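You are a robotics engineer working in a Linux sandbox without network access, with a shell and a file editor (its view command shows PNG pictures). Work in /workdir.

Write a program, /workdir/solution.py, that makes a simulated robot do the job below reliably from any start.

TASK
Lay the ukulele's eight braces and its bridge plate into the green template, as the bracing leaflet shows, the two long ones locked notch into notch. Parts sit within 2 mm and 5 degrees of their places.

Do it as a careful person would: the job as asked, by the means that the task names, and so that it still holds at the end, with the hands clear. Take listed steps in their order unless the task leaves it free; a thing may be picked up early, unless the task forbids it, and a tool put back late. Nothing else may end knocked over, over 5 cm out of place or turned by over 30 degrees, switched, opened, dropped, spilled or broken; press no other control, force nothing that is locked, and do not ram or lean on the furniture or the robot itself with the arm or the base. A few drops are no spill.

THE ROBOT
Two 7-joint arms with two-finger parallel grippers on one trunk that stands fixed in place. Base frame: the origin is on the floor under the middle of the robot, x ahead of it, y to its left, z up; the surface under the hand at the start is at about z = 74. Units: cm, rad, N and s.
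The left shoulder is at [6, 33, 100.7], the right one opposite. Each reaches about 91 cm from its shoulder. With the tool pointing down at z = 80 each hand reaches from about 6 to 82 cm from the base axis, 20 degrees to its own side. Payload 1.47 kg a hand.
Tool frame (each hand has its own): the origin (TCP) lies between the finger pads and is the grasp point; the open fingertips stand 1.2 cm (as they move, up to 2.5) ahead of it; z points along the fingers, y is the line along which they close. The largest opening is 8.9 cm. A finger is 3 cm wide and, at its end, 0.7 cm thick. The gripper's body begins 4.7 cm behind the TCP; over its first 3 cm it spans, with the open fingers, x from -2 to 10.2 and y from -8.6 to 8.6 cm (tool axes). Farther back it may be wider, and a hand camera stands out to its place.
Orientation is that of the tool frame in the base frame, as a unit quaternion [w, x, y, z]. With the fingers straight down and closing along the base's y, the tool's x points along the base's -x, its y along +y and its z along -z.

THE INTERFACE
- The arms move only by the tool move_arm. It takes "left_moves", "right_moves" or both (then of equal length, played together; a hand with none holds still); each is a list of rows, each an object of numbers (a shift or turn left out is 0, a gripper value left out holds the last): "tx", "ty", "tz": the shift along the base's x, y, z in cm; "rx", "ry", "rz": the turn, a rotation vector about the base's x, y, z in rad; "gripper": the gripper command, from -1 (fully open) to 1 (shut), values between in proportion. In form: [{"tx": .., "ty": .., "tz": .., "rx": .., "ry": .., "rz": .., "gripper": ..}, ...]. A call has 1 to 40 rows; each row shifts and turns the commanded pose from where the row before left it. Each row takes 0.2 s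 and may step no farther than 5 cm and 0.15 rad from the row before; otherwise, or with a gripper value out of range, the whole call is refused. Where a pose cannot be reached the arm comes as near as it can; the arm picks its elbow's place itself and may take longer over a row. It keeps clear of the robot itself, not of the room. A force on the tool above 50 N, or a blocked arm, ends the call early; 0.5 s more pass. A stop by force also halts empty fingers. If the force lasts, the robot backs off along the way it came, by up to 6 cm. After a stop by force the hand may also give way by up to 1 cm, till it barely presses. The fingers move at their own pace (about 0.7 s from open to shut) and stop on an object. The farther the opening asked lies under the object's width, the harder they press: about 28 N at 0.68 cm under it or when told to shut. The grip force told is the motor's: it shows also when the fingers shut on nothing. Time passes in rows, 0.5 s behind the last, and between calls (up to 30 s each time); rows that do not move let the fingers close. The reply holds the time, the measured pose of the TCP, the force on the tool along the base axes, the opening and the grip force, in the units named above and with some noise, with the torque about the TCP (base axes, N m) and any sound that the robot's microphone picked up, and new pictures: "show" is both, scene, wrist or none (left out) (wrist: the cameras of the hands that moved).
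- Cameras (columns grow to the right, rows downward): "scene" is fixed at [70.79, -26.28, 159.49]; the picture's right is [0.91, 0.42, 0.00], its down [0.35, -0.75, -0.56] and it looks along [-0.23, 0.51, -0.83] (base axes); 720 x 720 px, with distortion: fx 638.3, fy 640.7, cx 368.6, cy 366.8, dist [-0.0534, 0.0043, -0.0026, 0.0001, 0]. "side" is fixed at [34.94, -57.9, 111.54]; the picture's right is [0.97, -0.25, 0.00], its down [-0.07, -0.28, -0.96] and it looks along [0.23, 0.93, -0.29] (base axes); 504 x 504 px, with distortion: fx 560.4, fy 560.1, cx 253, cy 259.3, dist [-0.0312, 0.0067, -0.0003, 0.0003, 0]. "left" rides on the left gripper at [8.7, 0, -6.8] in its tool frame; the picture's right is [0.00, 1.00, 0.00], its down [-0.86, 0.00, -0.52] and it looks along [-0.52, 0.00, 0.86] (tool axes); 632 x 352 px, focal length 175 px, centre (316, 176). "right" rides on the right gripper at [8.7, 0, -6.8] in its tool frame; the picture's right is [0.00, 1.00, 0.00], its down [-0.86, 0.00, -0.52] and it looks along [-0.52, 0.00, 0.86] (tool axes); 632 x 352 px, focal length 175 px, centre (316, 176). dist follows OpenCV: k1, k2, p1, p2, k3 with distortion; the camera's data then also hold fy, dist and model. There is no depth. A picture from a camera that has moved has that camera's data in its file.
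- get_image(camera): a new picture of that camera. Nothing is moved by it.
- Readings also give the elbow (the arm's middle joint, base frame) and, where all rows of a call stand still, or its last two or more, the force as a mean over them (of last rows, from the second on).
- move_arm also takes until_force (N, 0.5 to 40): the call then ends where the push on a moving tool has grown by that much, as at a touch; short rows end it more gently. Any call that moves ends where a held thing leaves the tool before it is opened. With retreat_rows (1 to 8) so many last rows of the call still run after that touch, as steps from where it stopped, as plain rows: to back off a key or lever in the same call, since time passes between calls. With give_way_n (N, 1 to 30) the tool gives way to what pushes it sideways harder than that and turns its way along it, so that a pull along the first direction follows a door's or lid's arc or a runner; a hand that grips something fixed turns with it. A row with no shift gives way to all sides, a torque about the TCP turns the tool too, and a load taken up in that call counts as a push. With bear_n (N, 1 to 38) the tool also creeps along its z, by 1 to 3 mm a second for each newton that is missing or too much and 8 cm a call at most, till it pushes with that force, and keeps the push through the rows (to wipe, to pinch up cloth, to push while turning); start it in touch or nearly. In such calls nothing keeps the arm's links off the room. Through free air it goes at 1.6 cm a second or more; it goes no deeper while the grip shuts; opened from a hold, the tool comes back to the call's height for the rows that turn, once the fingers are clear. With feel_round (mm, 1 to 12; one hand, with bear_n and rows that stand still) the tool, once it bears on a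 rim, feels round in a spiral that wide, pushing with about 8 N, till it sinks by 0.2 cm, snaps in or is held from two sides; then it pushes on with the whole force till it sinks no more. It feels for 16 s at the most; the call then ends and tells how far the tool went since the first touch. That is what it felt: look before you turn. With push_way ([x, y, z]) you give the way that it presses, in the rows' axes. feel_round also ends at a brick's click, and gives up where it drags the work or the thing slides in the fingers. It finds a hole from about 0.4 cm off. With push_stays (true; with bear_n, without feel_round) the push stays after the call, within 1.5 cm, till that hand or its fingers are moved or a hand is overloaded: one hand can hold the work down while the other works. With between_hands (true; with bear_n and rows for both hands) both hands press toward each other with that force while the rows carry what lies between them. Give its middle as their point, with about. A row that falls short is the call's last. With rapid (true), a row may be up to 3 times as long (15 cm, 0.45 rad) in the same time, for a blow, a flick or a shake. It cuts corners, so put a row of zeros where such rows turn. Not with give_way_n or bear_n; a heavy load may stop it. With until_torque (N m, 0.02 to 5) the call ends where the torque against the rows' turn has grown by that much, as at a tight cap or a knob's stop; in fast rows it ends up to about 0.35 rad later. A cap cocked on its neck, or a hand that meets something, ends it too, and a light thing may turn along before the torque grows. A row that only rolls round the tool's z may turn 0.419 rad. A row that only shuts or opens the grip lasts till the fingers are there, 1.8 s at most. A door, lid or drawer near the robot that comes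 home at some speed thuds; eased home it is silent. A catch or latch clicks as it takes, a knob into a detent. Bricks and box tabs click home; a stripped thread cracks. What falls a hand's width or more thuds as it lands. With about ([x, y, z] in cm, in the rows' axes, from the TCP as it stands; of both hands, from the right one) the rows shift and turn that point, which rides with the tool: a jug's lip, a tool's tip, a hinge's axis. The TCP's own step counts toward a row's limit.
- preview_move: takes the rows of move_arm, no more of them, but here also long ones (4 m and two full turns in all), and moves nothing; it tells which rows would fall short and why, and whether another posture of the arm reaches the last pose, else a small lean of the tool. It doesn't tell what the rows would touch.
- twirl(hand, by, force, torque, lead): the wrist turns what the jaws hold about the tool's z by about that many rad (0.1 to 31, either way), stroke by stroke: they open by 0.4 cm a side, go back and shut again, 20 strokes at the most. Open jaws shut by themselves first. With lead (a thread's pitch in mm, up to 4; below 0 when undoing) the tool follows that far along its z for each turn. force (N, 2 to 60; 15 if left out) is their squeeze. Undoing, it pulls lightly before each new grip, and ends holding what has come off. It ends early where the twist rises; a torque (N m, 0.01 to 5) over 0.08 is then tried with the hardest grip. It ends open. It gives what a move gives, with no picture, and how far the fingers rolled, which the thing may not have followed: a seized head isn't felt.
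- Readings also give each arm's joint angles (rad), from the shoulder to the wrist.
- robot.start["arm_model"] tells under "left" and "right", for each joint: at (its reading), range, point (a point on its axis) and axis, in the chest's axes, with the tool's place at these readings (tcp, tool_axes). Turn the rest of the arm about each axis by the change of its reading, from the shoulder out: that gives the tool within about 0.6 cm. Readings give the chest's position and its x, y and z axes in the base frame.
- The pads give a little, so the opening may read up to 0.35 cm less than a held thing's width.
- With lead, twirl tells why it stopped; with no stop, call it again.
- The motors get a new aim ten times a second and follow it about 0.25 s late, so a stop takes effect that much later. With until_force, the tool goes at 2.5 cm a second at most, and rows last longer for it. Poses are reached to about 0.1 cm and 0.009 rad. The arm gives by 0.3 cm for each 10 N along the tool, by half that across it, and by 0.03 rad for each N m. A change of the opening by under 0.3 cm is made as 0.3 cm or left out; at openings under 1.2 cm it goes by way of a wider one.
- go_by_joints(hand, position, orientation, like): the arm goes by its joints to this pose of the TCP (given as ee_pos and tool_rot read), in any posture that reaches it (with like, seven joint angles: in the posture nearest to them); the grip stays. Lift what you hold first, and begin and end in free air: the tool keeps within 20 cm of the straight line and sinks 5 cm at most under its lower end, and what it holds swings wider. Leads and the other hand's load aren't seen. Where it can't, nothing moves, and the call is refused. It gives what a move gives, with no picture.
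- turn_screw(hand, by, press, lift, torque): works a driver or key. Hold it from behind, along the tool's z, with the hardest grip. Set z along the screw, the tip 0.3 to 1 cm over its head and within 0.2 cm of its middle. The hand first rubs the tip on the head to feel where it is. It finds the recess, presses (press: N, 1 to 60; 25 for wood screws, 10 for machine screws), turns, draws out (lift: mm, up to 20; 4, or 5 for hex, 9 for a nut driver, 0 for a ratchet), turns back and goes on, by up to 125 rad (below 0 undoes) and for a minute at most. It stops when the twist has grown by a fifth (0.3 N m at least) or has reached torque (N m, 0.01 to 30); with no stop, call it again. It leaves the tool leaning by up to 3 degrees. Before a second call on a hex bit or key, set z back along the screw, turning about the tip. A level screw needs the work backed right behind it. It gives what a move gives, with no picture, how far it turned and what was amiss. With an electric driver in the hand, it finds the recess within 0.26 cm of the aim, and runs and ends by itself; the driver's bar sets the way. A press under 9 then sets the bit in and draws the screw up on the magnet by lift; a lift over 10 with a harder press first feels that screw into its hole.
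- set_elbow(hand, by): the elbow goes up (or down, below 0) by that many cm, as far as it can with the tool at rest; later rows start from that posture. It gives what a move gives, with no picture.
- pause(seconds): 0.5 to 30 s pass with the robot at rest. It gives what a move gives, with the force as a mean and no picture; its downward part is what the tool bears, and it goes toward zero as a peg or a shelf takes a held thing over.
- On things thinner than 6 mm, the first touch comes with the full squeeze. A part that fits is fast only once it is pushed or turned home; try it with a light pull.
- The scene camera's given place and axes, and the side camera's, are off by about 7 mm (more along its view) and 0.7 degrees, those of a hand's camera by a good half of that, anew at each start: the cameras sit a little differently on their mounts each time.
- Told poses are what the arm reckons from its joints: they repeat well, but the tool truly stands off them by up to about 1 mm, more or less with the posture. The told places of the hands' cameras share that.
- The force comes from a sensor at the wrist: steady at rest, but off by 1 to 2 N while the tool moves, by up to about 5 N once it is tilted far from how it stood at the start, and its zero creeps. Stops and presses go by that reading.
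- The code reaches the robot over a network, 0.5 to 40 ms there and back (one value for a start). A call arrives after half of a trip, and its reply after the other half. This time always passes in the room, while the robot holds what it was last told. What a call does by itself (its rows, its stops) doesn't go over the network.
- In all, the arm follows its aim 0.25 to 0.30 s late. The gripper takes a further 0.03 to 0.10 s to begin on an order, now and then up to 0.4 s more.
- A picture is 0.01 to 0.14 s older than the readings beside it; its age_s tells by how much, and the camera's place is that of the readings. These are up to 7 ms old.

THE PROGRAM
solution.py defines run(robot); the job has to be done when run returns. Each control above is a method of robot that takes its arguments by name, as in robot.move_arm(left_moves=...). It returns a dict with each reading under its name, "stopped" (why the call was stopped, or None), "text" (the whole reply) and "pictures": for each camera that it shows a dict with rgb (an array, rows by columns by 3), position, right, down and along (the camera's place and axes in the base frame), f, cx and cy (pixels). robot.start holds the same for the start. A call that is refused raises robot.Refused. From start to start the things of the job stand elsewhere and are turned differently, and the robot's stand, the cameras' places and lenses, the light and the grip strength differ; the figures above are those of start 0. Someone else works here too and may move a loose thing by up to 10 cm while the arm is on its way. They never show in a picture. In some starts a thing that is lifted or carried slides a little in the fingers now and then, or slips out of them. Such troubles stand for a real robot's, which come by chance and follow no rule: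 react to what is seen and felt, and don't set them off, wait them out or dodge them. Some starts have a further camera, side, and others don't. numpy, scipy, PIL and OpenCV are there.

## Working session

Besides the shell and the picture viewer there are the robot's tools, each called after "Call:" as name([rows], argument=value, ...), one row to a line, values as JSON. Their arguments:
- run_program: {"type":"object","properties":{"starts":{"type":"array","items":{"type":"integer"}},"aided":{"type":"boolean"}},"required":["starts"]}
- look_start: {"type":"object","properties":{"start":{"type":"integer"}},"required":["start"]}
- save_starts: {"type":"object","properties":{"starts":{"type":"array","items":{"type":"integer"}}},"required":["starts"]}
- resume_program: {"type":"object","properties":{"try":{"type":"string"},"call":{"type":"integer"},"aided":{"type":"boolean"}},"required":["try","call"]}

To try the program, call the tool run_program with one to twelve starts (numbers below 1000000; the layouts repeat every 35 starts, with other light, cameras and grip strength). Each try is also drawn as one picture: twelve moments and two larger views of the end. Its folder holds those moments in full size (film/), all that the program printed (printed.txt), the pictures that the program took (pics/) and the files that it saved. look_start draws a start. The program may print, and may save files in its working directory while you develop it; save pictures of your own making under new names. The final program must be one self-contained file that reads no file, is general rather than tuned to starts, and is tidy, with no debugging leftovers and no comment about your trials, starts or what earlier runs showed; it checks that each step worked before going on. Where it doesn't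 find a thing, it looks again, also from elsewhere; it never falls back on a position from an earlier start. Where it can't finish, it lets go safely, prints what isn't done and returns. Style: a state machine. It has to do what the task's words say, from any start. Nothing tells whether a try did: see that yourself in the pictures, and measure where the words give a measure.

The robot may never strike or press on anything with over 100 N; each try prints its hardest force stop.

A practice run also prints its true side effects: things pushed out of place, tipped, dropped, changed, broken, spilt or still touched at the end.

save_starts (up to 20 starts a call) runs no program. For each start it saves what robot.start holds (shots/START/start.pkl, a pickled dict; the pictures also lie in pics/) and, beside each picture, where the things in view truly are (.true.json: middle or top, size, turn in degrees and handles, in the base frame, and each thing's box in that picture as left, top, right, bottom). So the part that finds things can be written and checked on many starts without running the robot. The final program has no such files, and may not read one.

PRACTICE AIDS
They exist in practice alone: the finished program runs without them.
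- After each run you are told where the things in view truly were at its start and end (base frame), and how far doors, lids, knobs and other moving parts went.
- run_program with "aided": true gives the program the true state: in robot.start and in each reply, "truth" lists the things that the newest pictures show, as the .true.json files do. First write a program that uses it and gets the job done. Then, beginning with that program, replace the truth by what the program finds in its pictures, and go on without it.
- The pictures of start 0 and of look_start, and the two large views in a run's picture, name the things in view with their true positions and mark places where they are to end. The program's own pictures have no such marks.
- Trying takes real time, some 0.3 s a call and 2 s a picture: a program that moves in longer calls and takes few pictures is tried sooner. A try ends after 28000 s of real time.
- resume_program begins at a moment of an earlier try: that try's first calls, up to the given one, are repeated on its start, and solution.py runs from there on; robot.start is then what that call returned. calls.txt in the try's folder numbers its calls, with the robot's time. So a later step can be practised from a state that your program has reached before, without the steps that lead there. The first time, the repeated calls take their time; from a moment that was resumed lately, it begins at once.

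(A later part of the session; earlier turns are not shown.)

View /workdir/w/m0.png

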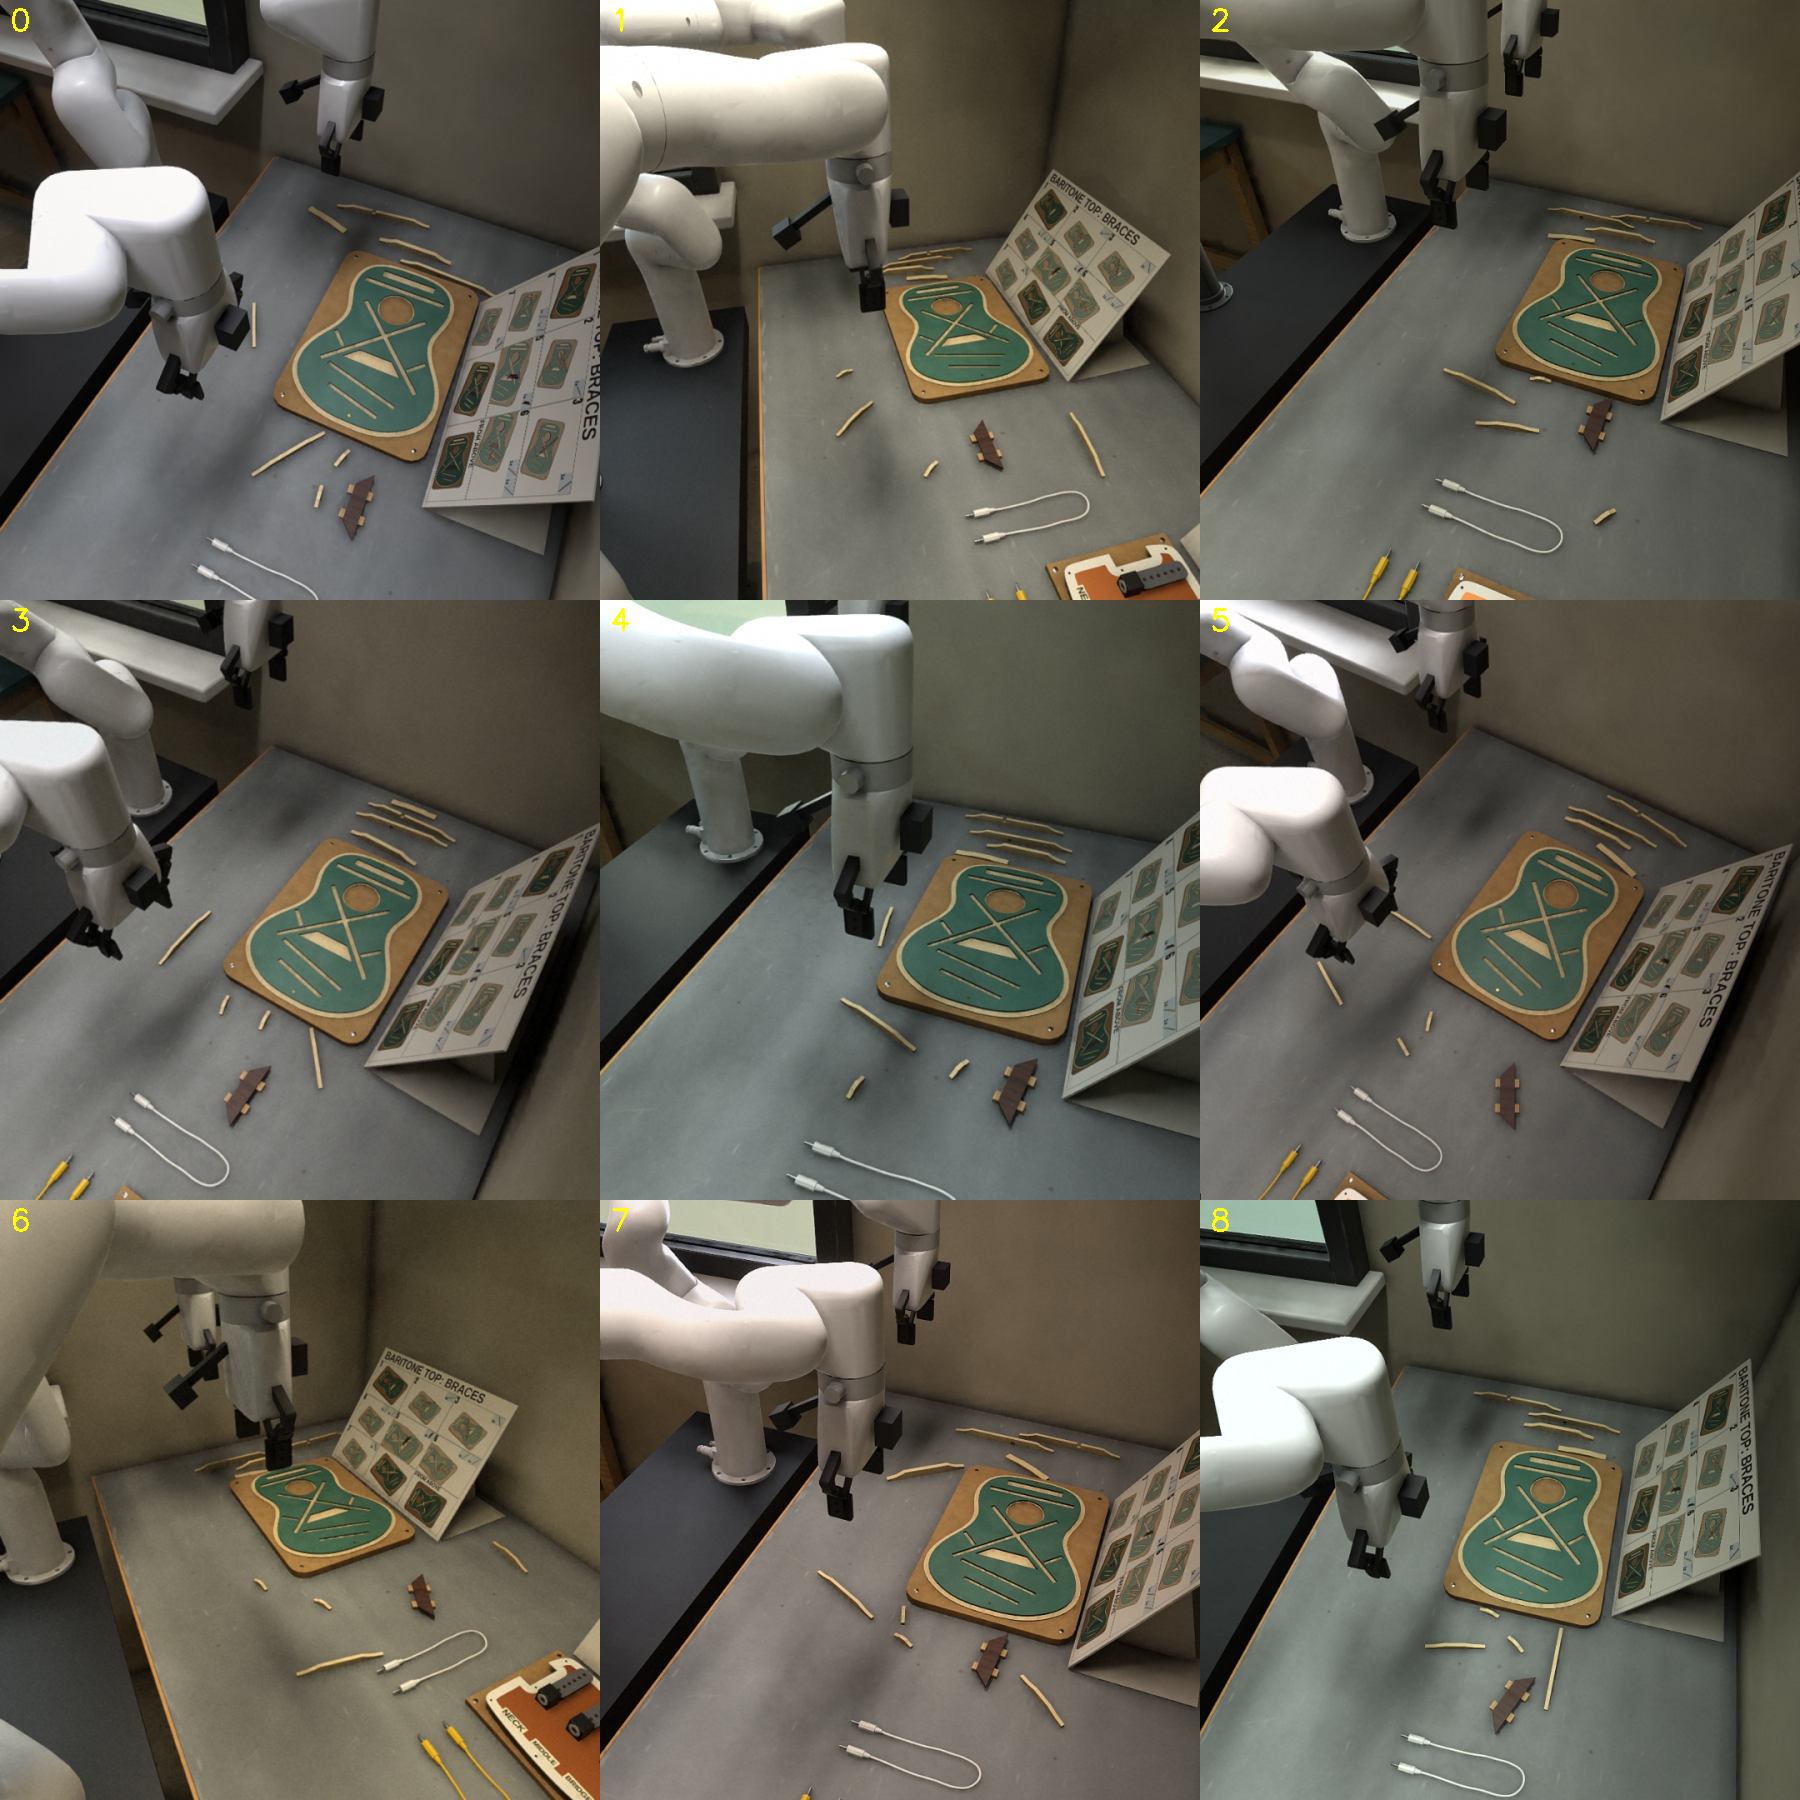

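View /workdir/w/m3.png

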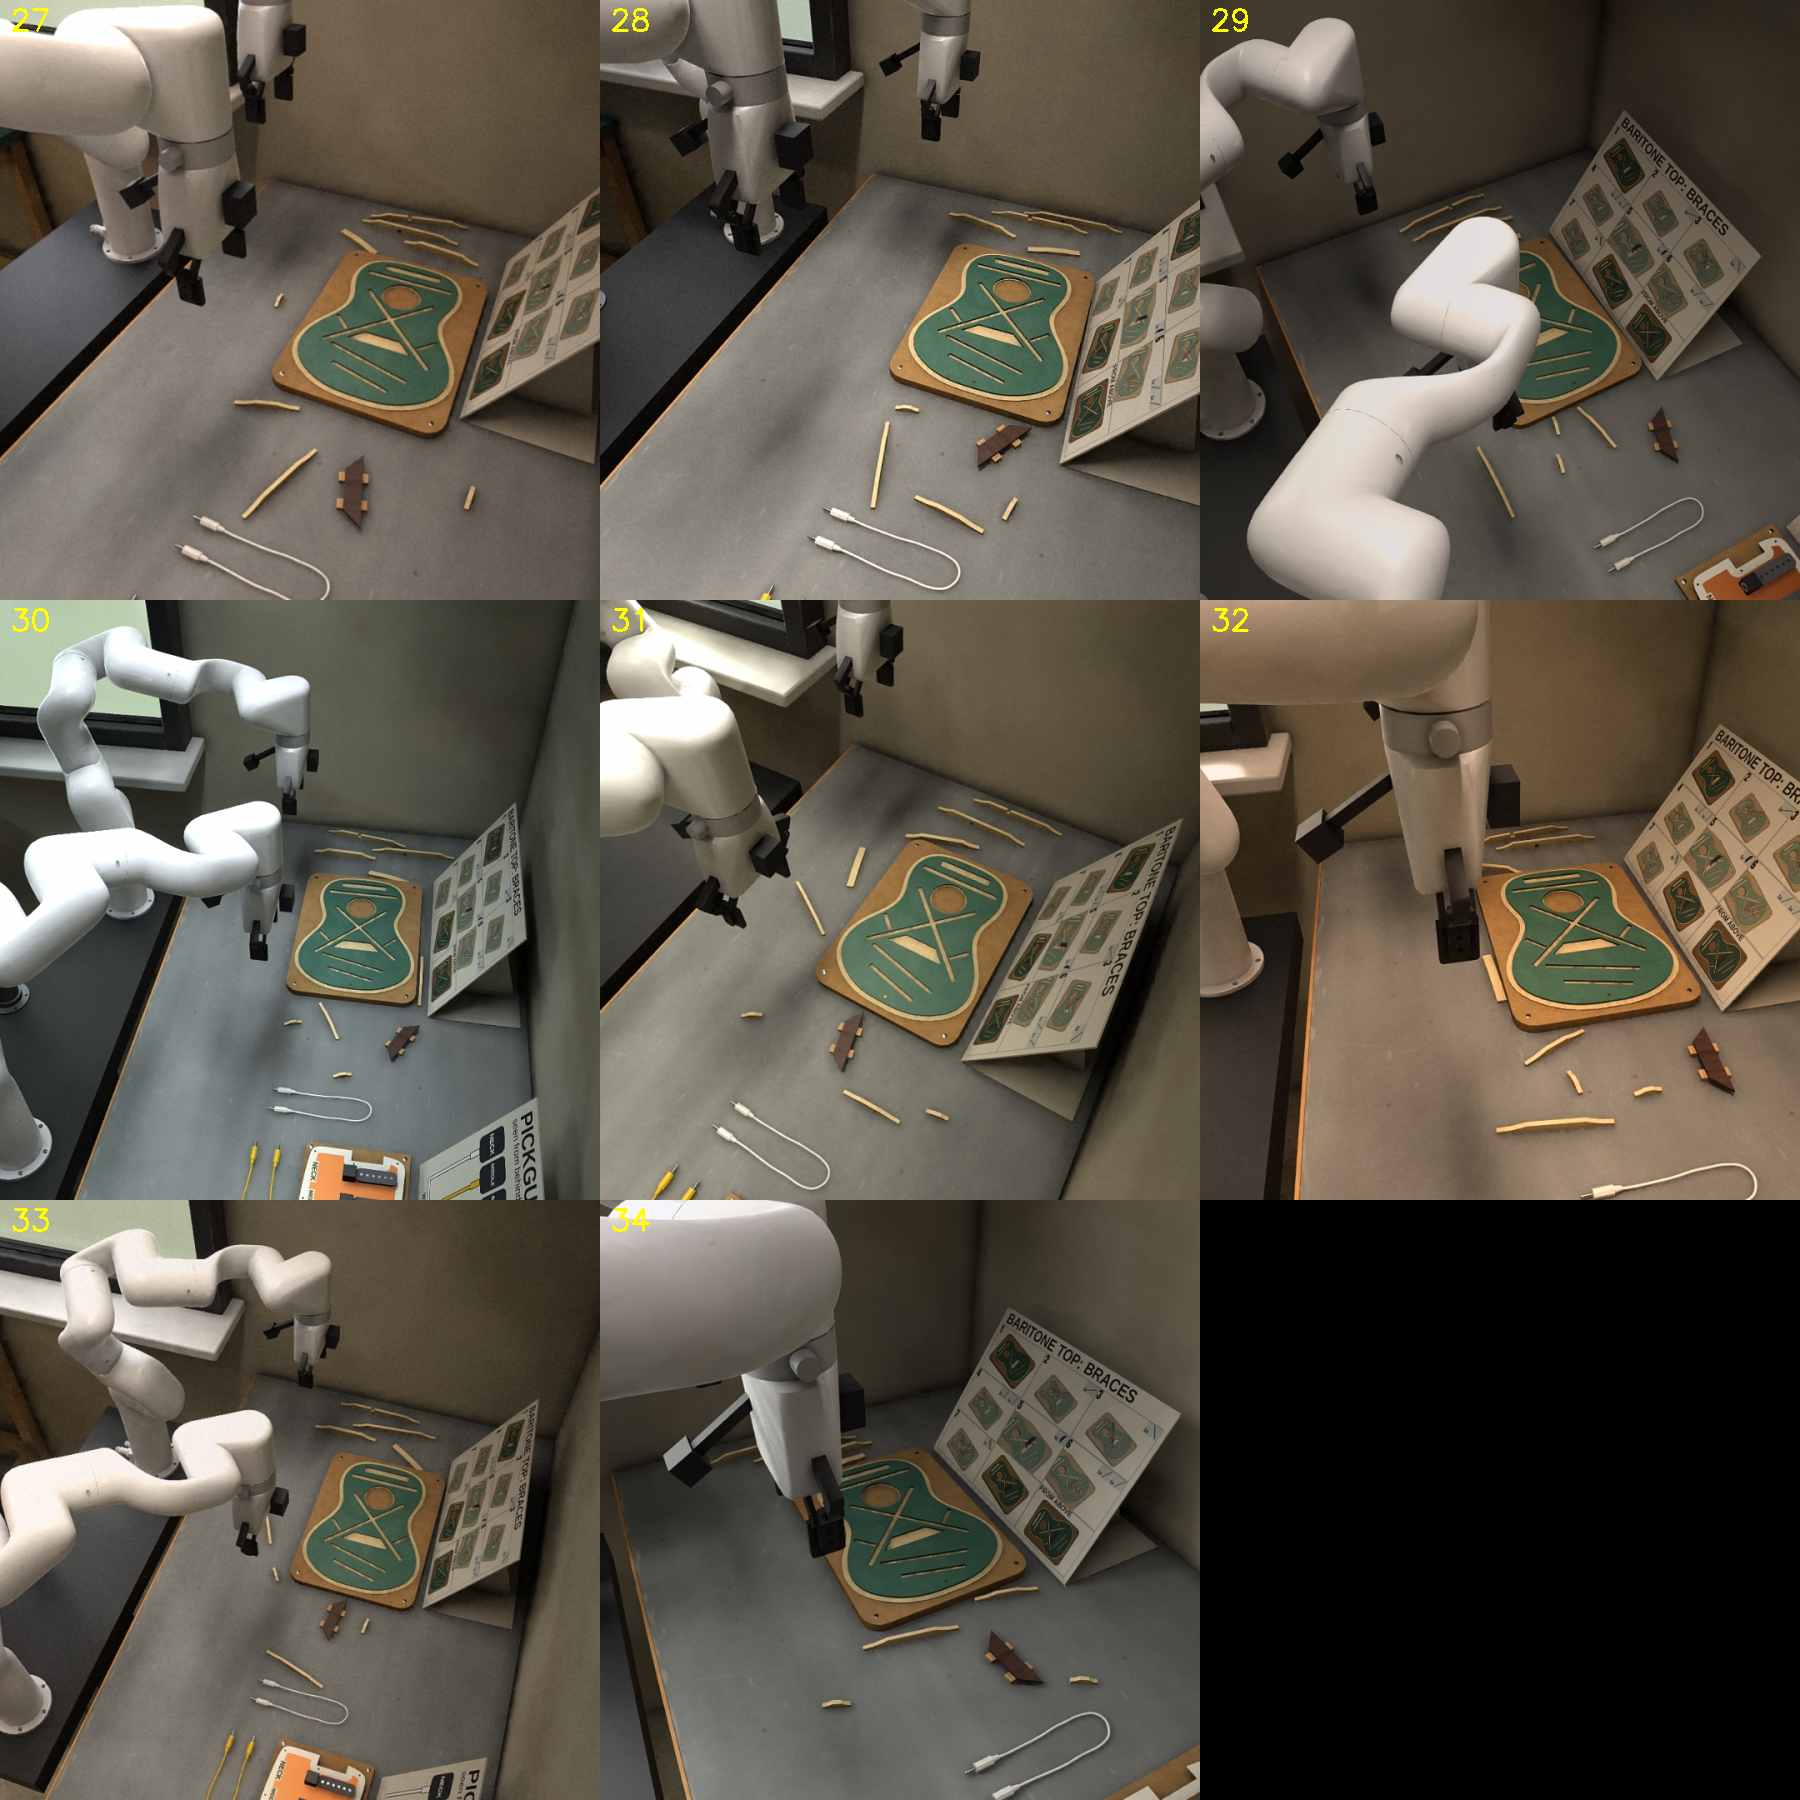

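View /workdir/w/m1.png

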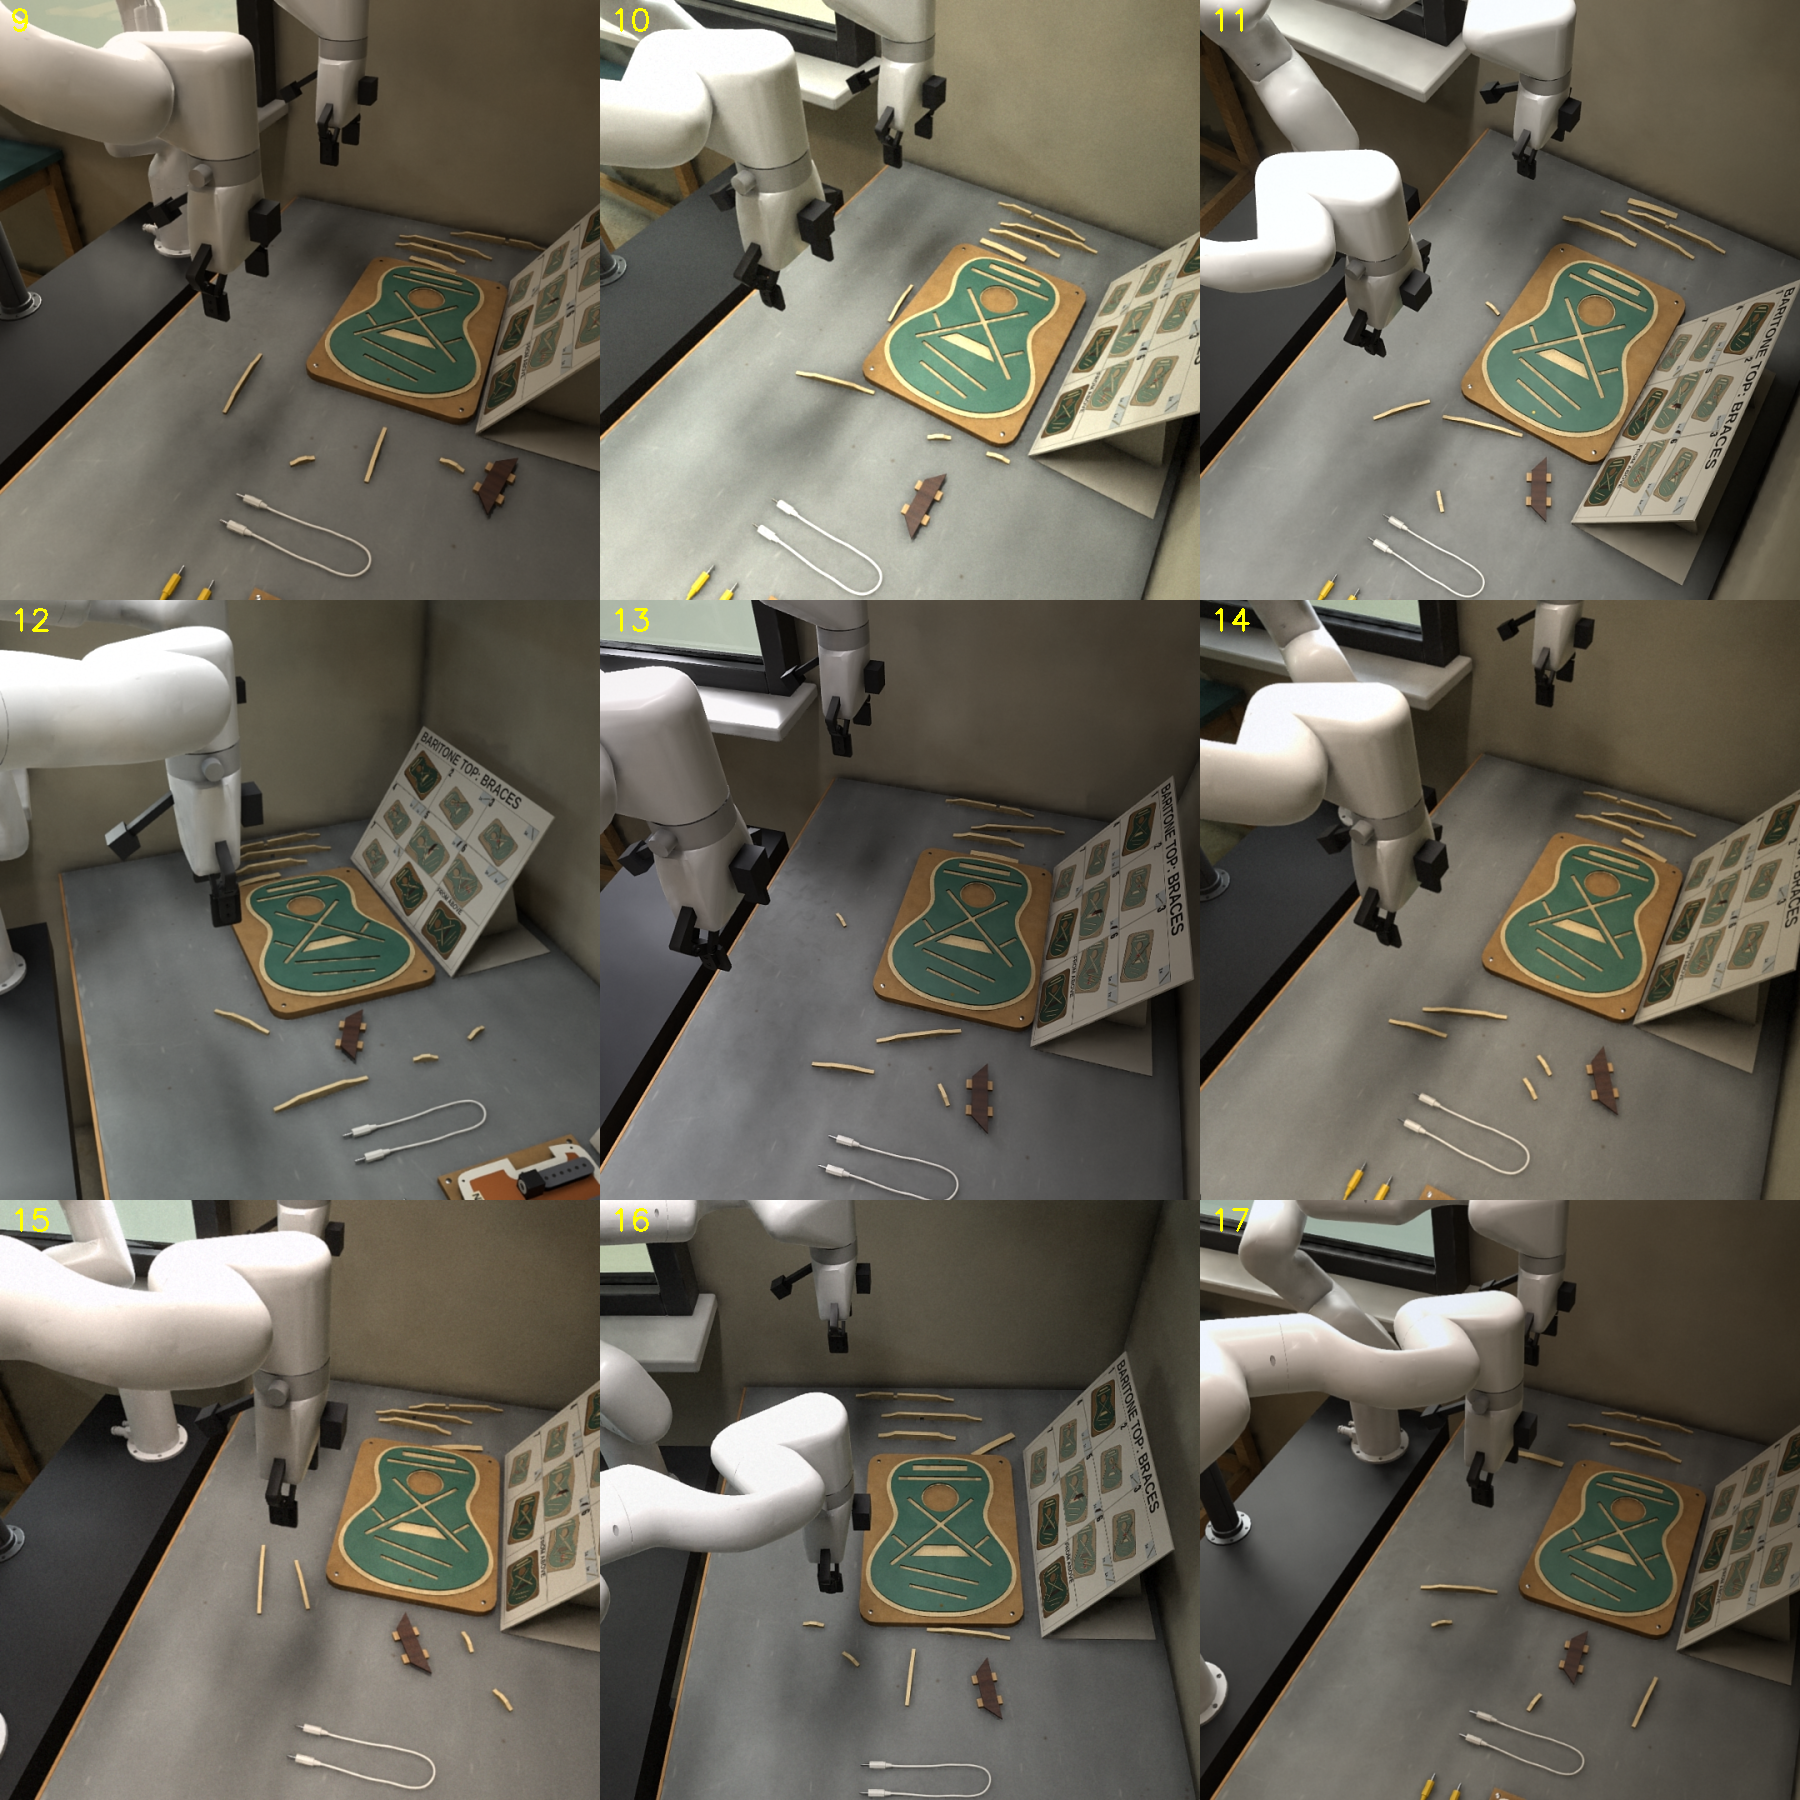

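View /workdir/w/m2.png

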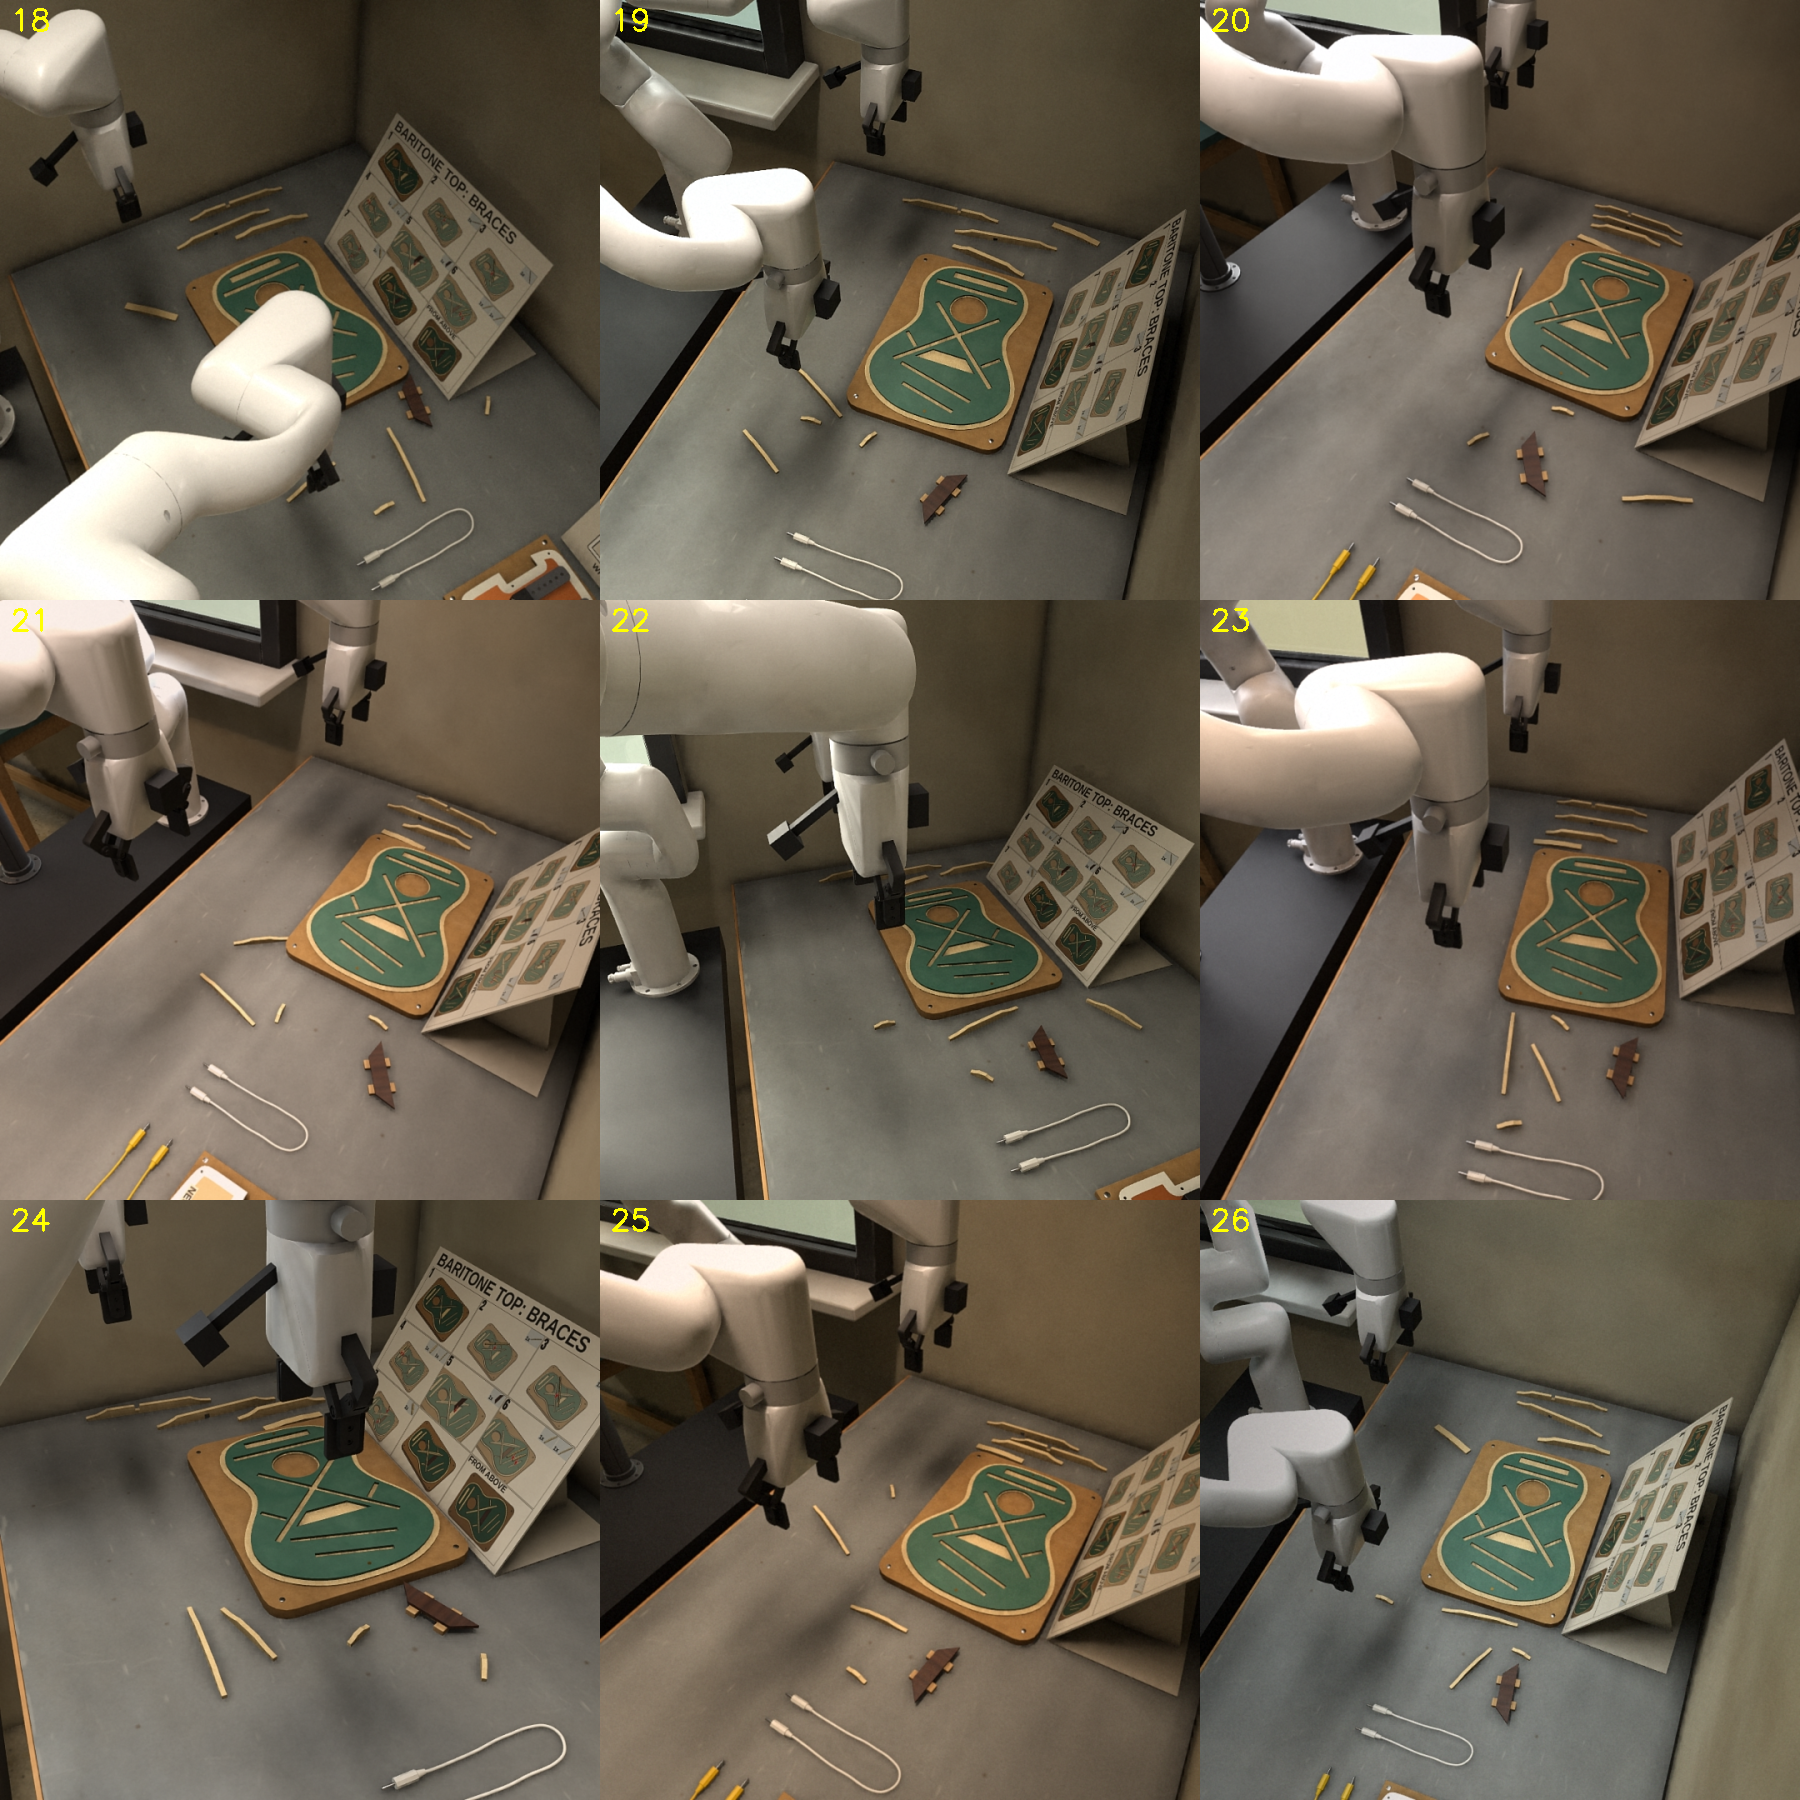

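```bash
cd /workdir; grep -h -o '{"name": "bracing leaflet"[^}]*}' shots/*/pics/*.true.json; cat shots/*/pics/*.true.json | grep -o '"name": "[^"]*"' | sort | uniq -c
```

```text
{"name": "bracing leaflet", "centre": [87.1, 27.2, 87.3], "size": [42.0, 19.3, 26.5], "yaw": -89.0, "tilt": 0, "foot_top_z": [74.0, 100.5], "box": [162, 218, 337, 310]}
{"name": "bracing leaflet", "centre": [87.1, 27.2, 87.3], "size": [42.0, 19.3, 26.5], "yaw": -89.0, "tilt": 0, "foot_top_z": [74.0, 100.5], "box": [350, 236, 525, 337]}
{"name": "bracing leaflet", "centre": [87.1, 27.2, 87.3], "size": [42.0, 19.3, 26.5], "yaw": -89.0, "tilt": 0, "foot_top_z": [74.0, 100.5], "box": [420, 151, 666, 455]}
{"name": "bracing leaflet", "centre": [87.1, 27.2, 87.3], "size": [42.0, 19.3, 26.5], "yaw": -89.0, "tilt": 0, "foot_top_z": [74.0, 100.5], "box": [379, 185, 464, 351]}
{"name": "bracing leaflet", "centre": [86.5, 19.0, 87.3], "size": [42.0, 19.3, 26.5], "yaw": -89.0, "tilt": 0, "foot_top_z": [74.0, 100.5], "box": [211, 232, 336, 298]}
{"name": "bracing leaflet", "centre": [86.5, 19.0, 87.3], "size": [42.0, 19.3, 26.5], "yaw": -89.0, "tilt": 0, "foot_top_z": [74.0, 100.5], "box": [312, 225, 536, 340]}
{"name": "bracing leaflet", "centre": [86.5, 19.0, 87.3], "size": [42.0, 19.3, 26.5], "yaw": -89.0, "tilt": 0, "foot_top_z": [74.0, 100.5], "box": [554, 231, 745, 657]}
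{"name": "bracing leaflet", "centre": [86.5, 19.0, 87.3], "size": [42.0, 19.3, 26.5], "yaw": -89.0, "tilt": 0, "foot_top_z": [74.0, 100.5], "box": [288, 148, 516, 343]}
      8 "name": "bracing leaflet"
    140 "name": "bridge plate"
    280 "name": "finger brace"
    140 "name": "long tone bar"
    140 "name": "lower cross brace"
    140 "name": "neck brace"
    120 "name": "plate rest"
    140 "name": "short tone bar"
    140 "name": "transverse bar"
    140 "name": "upper cross brace"
    140 "name": "white lead"
    280 "name": "white plug"
     24 "name": "yellow lead"
    224 "name": "yellow plug"
```

```bash
cd /workdir; cat > w/cam.py <<'E'
import numpy as np, cv2, pickle, json
def proj(c,P):
    P=np.asarray(P,float)-np.asarray(c['position'])
    x=P@np.asarray(c['right']);y=P@np.asarray(c['down']);z=P@np.asarray(c['along'])
    x=x/z;y=y/z
    if 'dist' in c:
        k1,k2,p1,p2,k3=c['dist'];r=x*x+y*y;g=1+k1*r+k2*r*r+k3*r**3
        x,y=x*g+2*p1*x*y+p2*(r+2*x*x),y*g+p1*(r+2*y*y)+2*p2*x*y
    return np.stack([c['f']*x+c['cx'],c.get('fy',c['f'])*y+c['cy']],-1)
def plane(c,o,u,v,w,h,s):
    a,b=np.meshgrid(np.arange(int(w*s))/s,np.arange(int(h*s))/s)
    P=np.asarray(o)+a[...,None]*np.asarray(u)+b[...,None]*np.asarray(v)
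    q=proj(c,P).astype(np.float32)
    return cv2.remap(c['rgb'],q[...,0],q[...,1],cv2.INTER_CUBIC)
def start(s): return pickle.load(open(f'/workdir/shots/{s}/start.pkl','rb'))
def truth(s):
    return json.load(open(f'/workdir/shots/{s}/pics/000_scene.true.json'))['things']
E
cat > w/a.py <<'E'
import sys; sys.path.insert(0,'w')
from cam import *
d=start(12);c=d['pictures']['scene']
v=np.array([-19.3,0,-26.5]);v/=np.linalg.norm(v)
im=plane(c,[96.5,50,100.7],[0,-1,0],v,48,36,30)
cv2.imwrite('w/a.png',im[:,:,::-1])
E
python3 w/a.py
```

```text
(no output)
```

View /workdir/w/a.png

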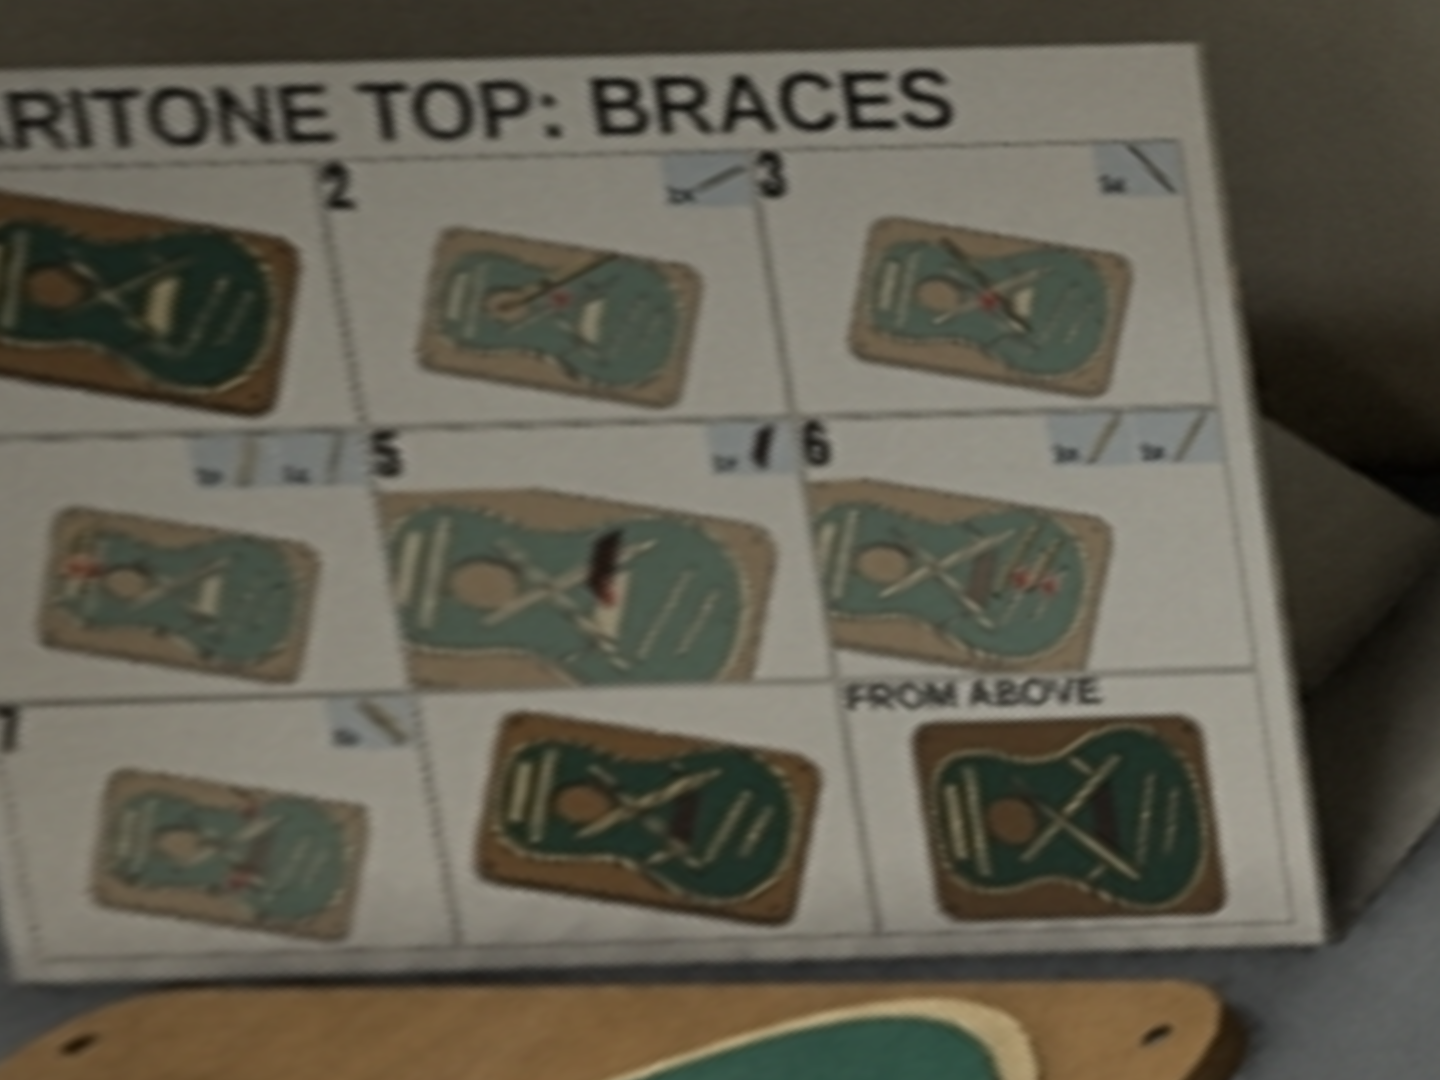

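```bash
cd /workdir; cat > w/xbase.py <<'E'
import numpy as np, pickle, os, time
from scipy.spatial.transform import Rotation as Rot
DOWN=np.array([[-1.,0,0],[0,1,0],[0,0,-1]])
def Rz(a): return Rot.from_rotvec([0,0,a]).as_matrix()
def Ry(a): return Rot.from_rotvec([0,a,0]).as_matrix()
def Rx(a): return Rot.from_rotvec([a,0,0]).as_matrix()
class X:
    def __init__(s,robot):
        s.r=robot; s.last=robot.start; s.log=[]
    def pose(s,h):
        q=s.last[h+'_tool_rot']
        return np.array(s.last[h+'_ee_pos']),Rot.from_quat([q[1],q[2],q[3],q[0]]).as_matrix()
    def rows(s,h,p,R,grip=None,step=4.,rs=.14):
        p0,R0=s.pose(h)
        d=np.array(p)-p0; rv=Rot.from_matrix(R@R0.T).as_rotvec()
        n=max(1,int(np.ceil(max(np.linalg.norm(d)/step,np.linalg.norm(rv)/rs))))
        row=dict(zip(['tx','ty','tz','rx','ry','rz'],map(float,np.r_[d,rv]/n)))
        if grip is not None: row['gripper']=grip
        return [dict(row) for _ in range(n)]
    def go(s,h,p,R,grip=None,show=None,tag='',step=4.,**k):
        rows=s.rows(h,p,R,grip,step)
        if show: k['show']=show
        s.last=s.r.move_arm(**{h+'_moves':rows},**k)
        s.rec(h,tag,p,R)
        return s.last
    def rec(s,h,tag,p=None,R=None):
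        l=s.last
        e='' if p is None else (np.round(s.pose(h)[0]-p,2),np.round(Rot.from_matrix(s.pose(h)[1]@R.T).as_rotvec(),4))
        print(tag,l['time'],l[h+'_ee_pos'],e,l[h+'_ft_force'],l[h+'_opening'],l[h+'_grasp_force'],l[h+'_joint angles'],l['stopped'])
        s.log.append((tag,dict(l)))
    def save(s):
        pickle.dump(s.log,open('log.pkl','wb'))
E
cat w/xbase.py > solution.py; cat >> solution.py <<'E'
def run(robot):
    x=X(robot)
    print(os.getcwd(), robot.start.get('truth'))
    try:
        x.go('right',[40,-25,102],DOWN,show='scene',tag='park')
        L='left'
        x.go(L,[62,24,92],DOWN,show='wrist',tag='t0')
        print(x.last['text'])
        x.go(L,[64,24,84],DOWN,show='wrist',tag='t1')
        x.go(L,[64,34,82],DOWN,show='wrist',tag='t2')
        x.go(L,[64,14,82],DOWN,show='wrist',tag='t3')
        x.go(L,[60,28,84],Rz(np.pi/2)@DOWN,show='wrist',tag='t4')
        x.go(L,[60,20,84],Rz(-np.pi/2*0)@DOWN,tag='t4b')
        x.go(L,[60,20,84],Rz(-np.pi/2)@DOWN,show='wrist',tag='t5')
        x.go(L,[60,24,92],DOWN,tag='t6')
        for z,xx in ((97,80),(89,75.5),(83,72)):
            for y in (33,21,9):
                x.go(L,[xx,y,z],Ry(-0.35)@DOWN,show='wrist',tag=f'leaf{z}_{y}',until_force=5)
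        x.go(L,[55,30,92],DOWN,tag='t6')
        x.go(L,[52,53,82],DOWN,show='wrist',tag='b0')
        x.go(L,[52,53,81],Rz(np.pi/2)@DOWN,show='wrist',tag='b1')
        x.go(L,[62,46,81],Rz(np.pi/2)@DOWN,show='wrist',tag='b2')
        x.go(L,[36,34,85],DOWN,tag='b3')
        for g in (-1,0,0.4,0.6,0.75,1):
            x.go(L,[36,34,78],DOWN,grip=g,tag=f'g{g}')
            x.last=robot.move_arm(left_moves=[{'gripper':g}],show='wrist'); x.rec(L,f'shut{g}')
            x.go(L,[36,34,74],DOWN,step=.15,until_force=3,tag='touch')
            x.last=robot.pause(seconds=.5); x.rec(L,'pause')
        print(x.last['text'])
        x.go(L,[36,34,85],DOWN,tag='b3')
        print(robot.preview_move(left_moves=[{'tx':60}]))
    finally:
        x.save()
E
```

```text
(no output)
```

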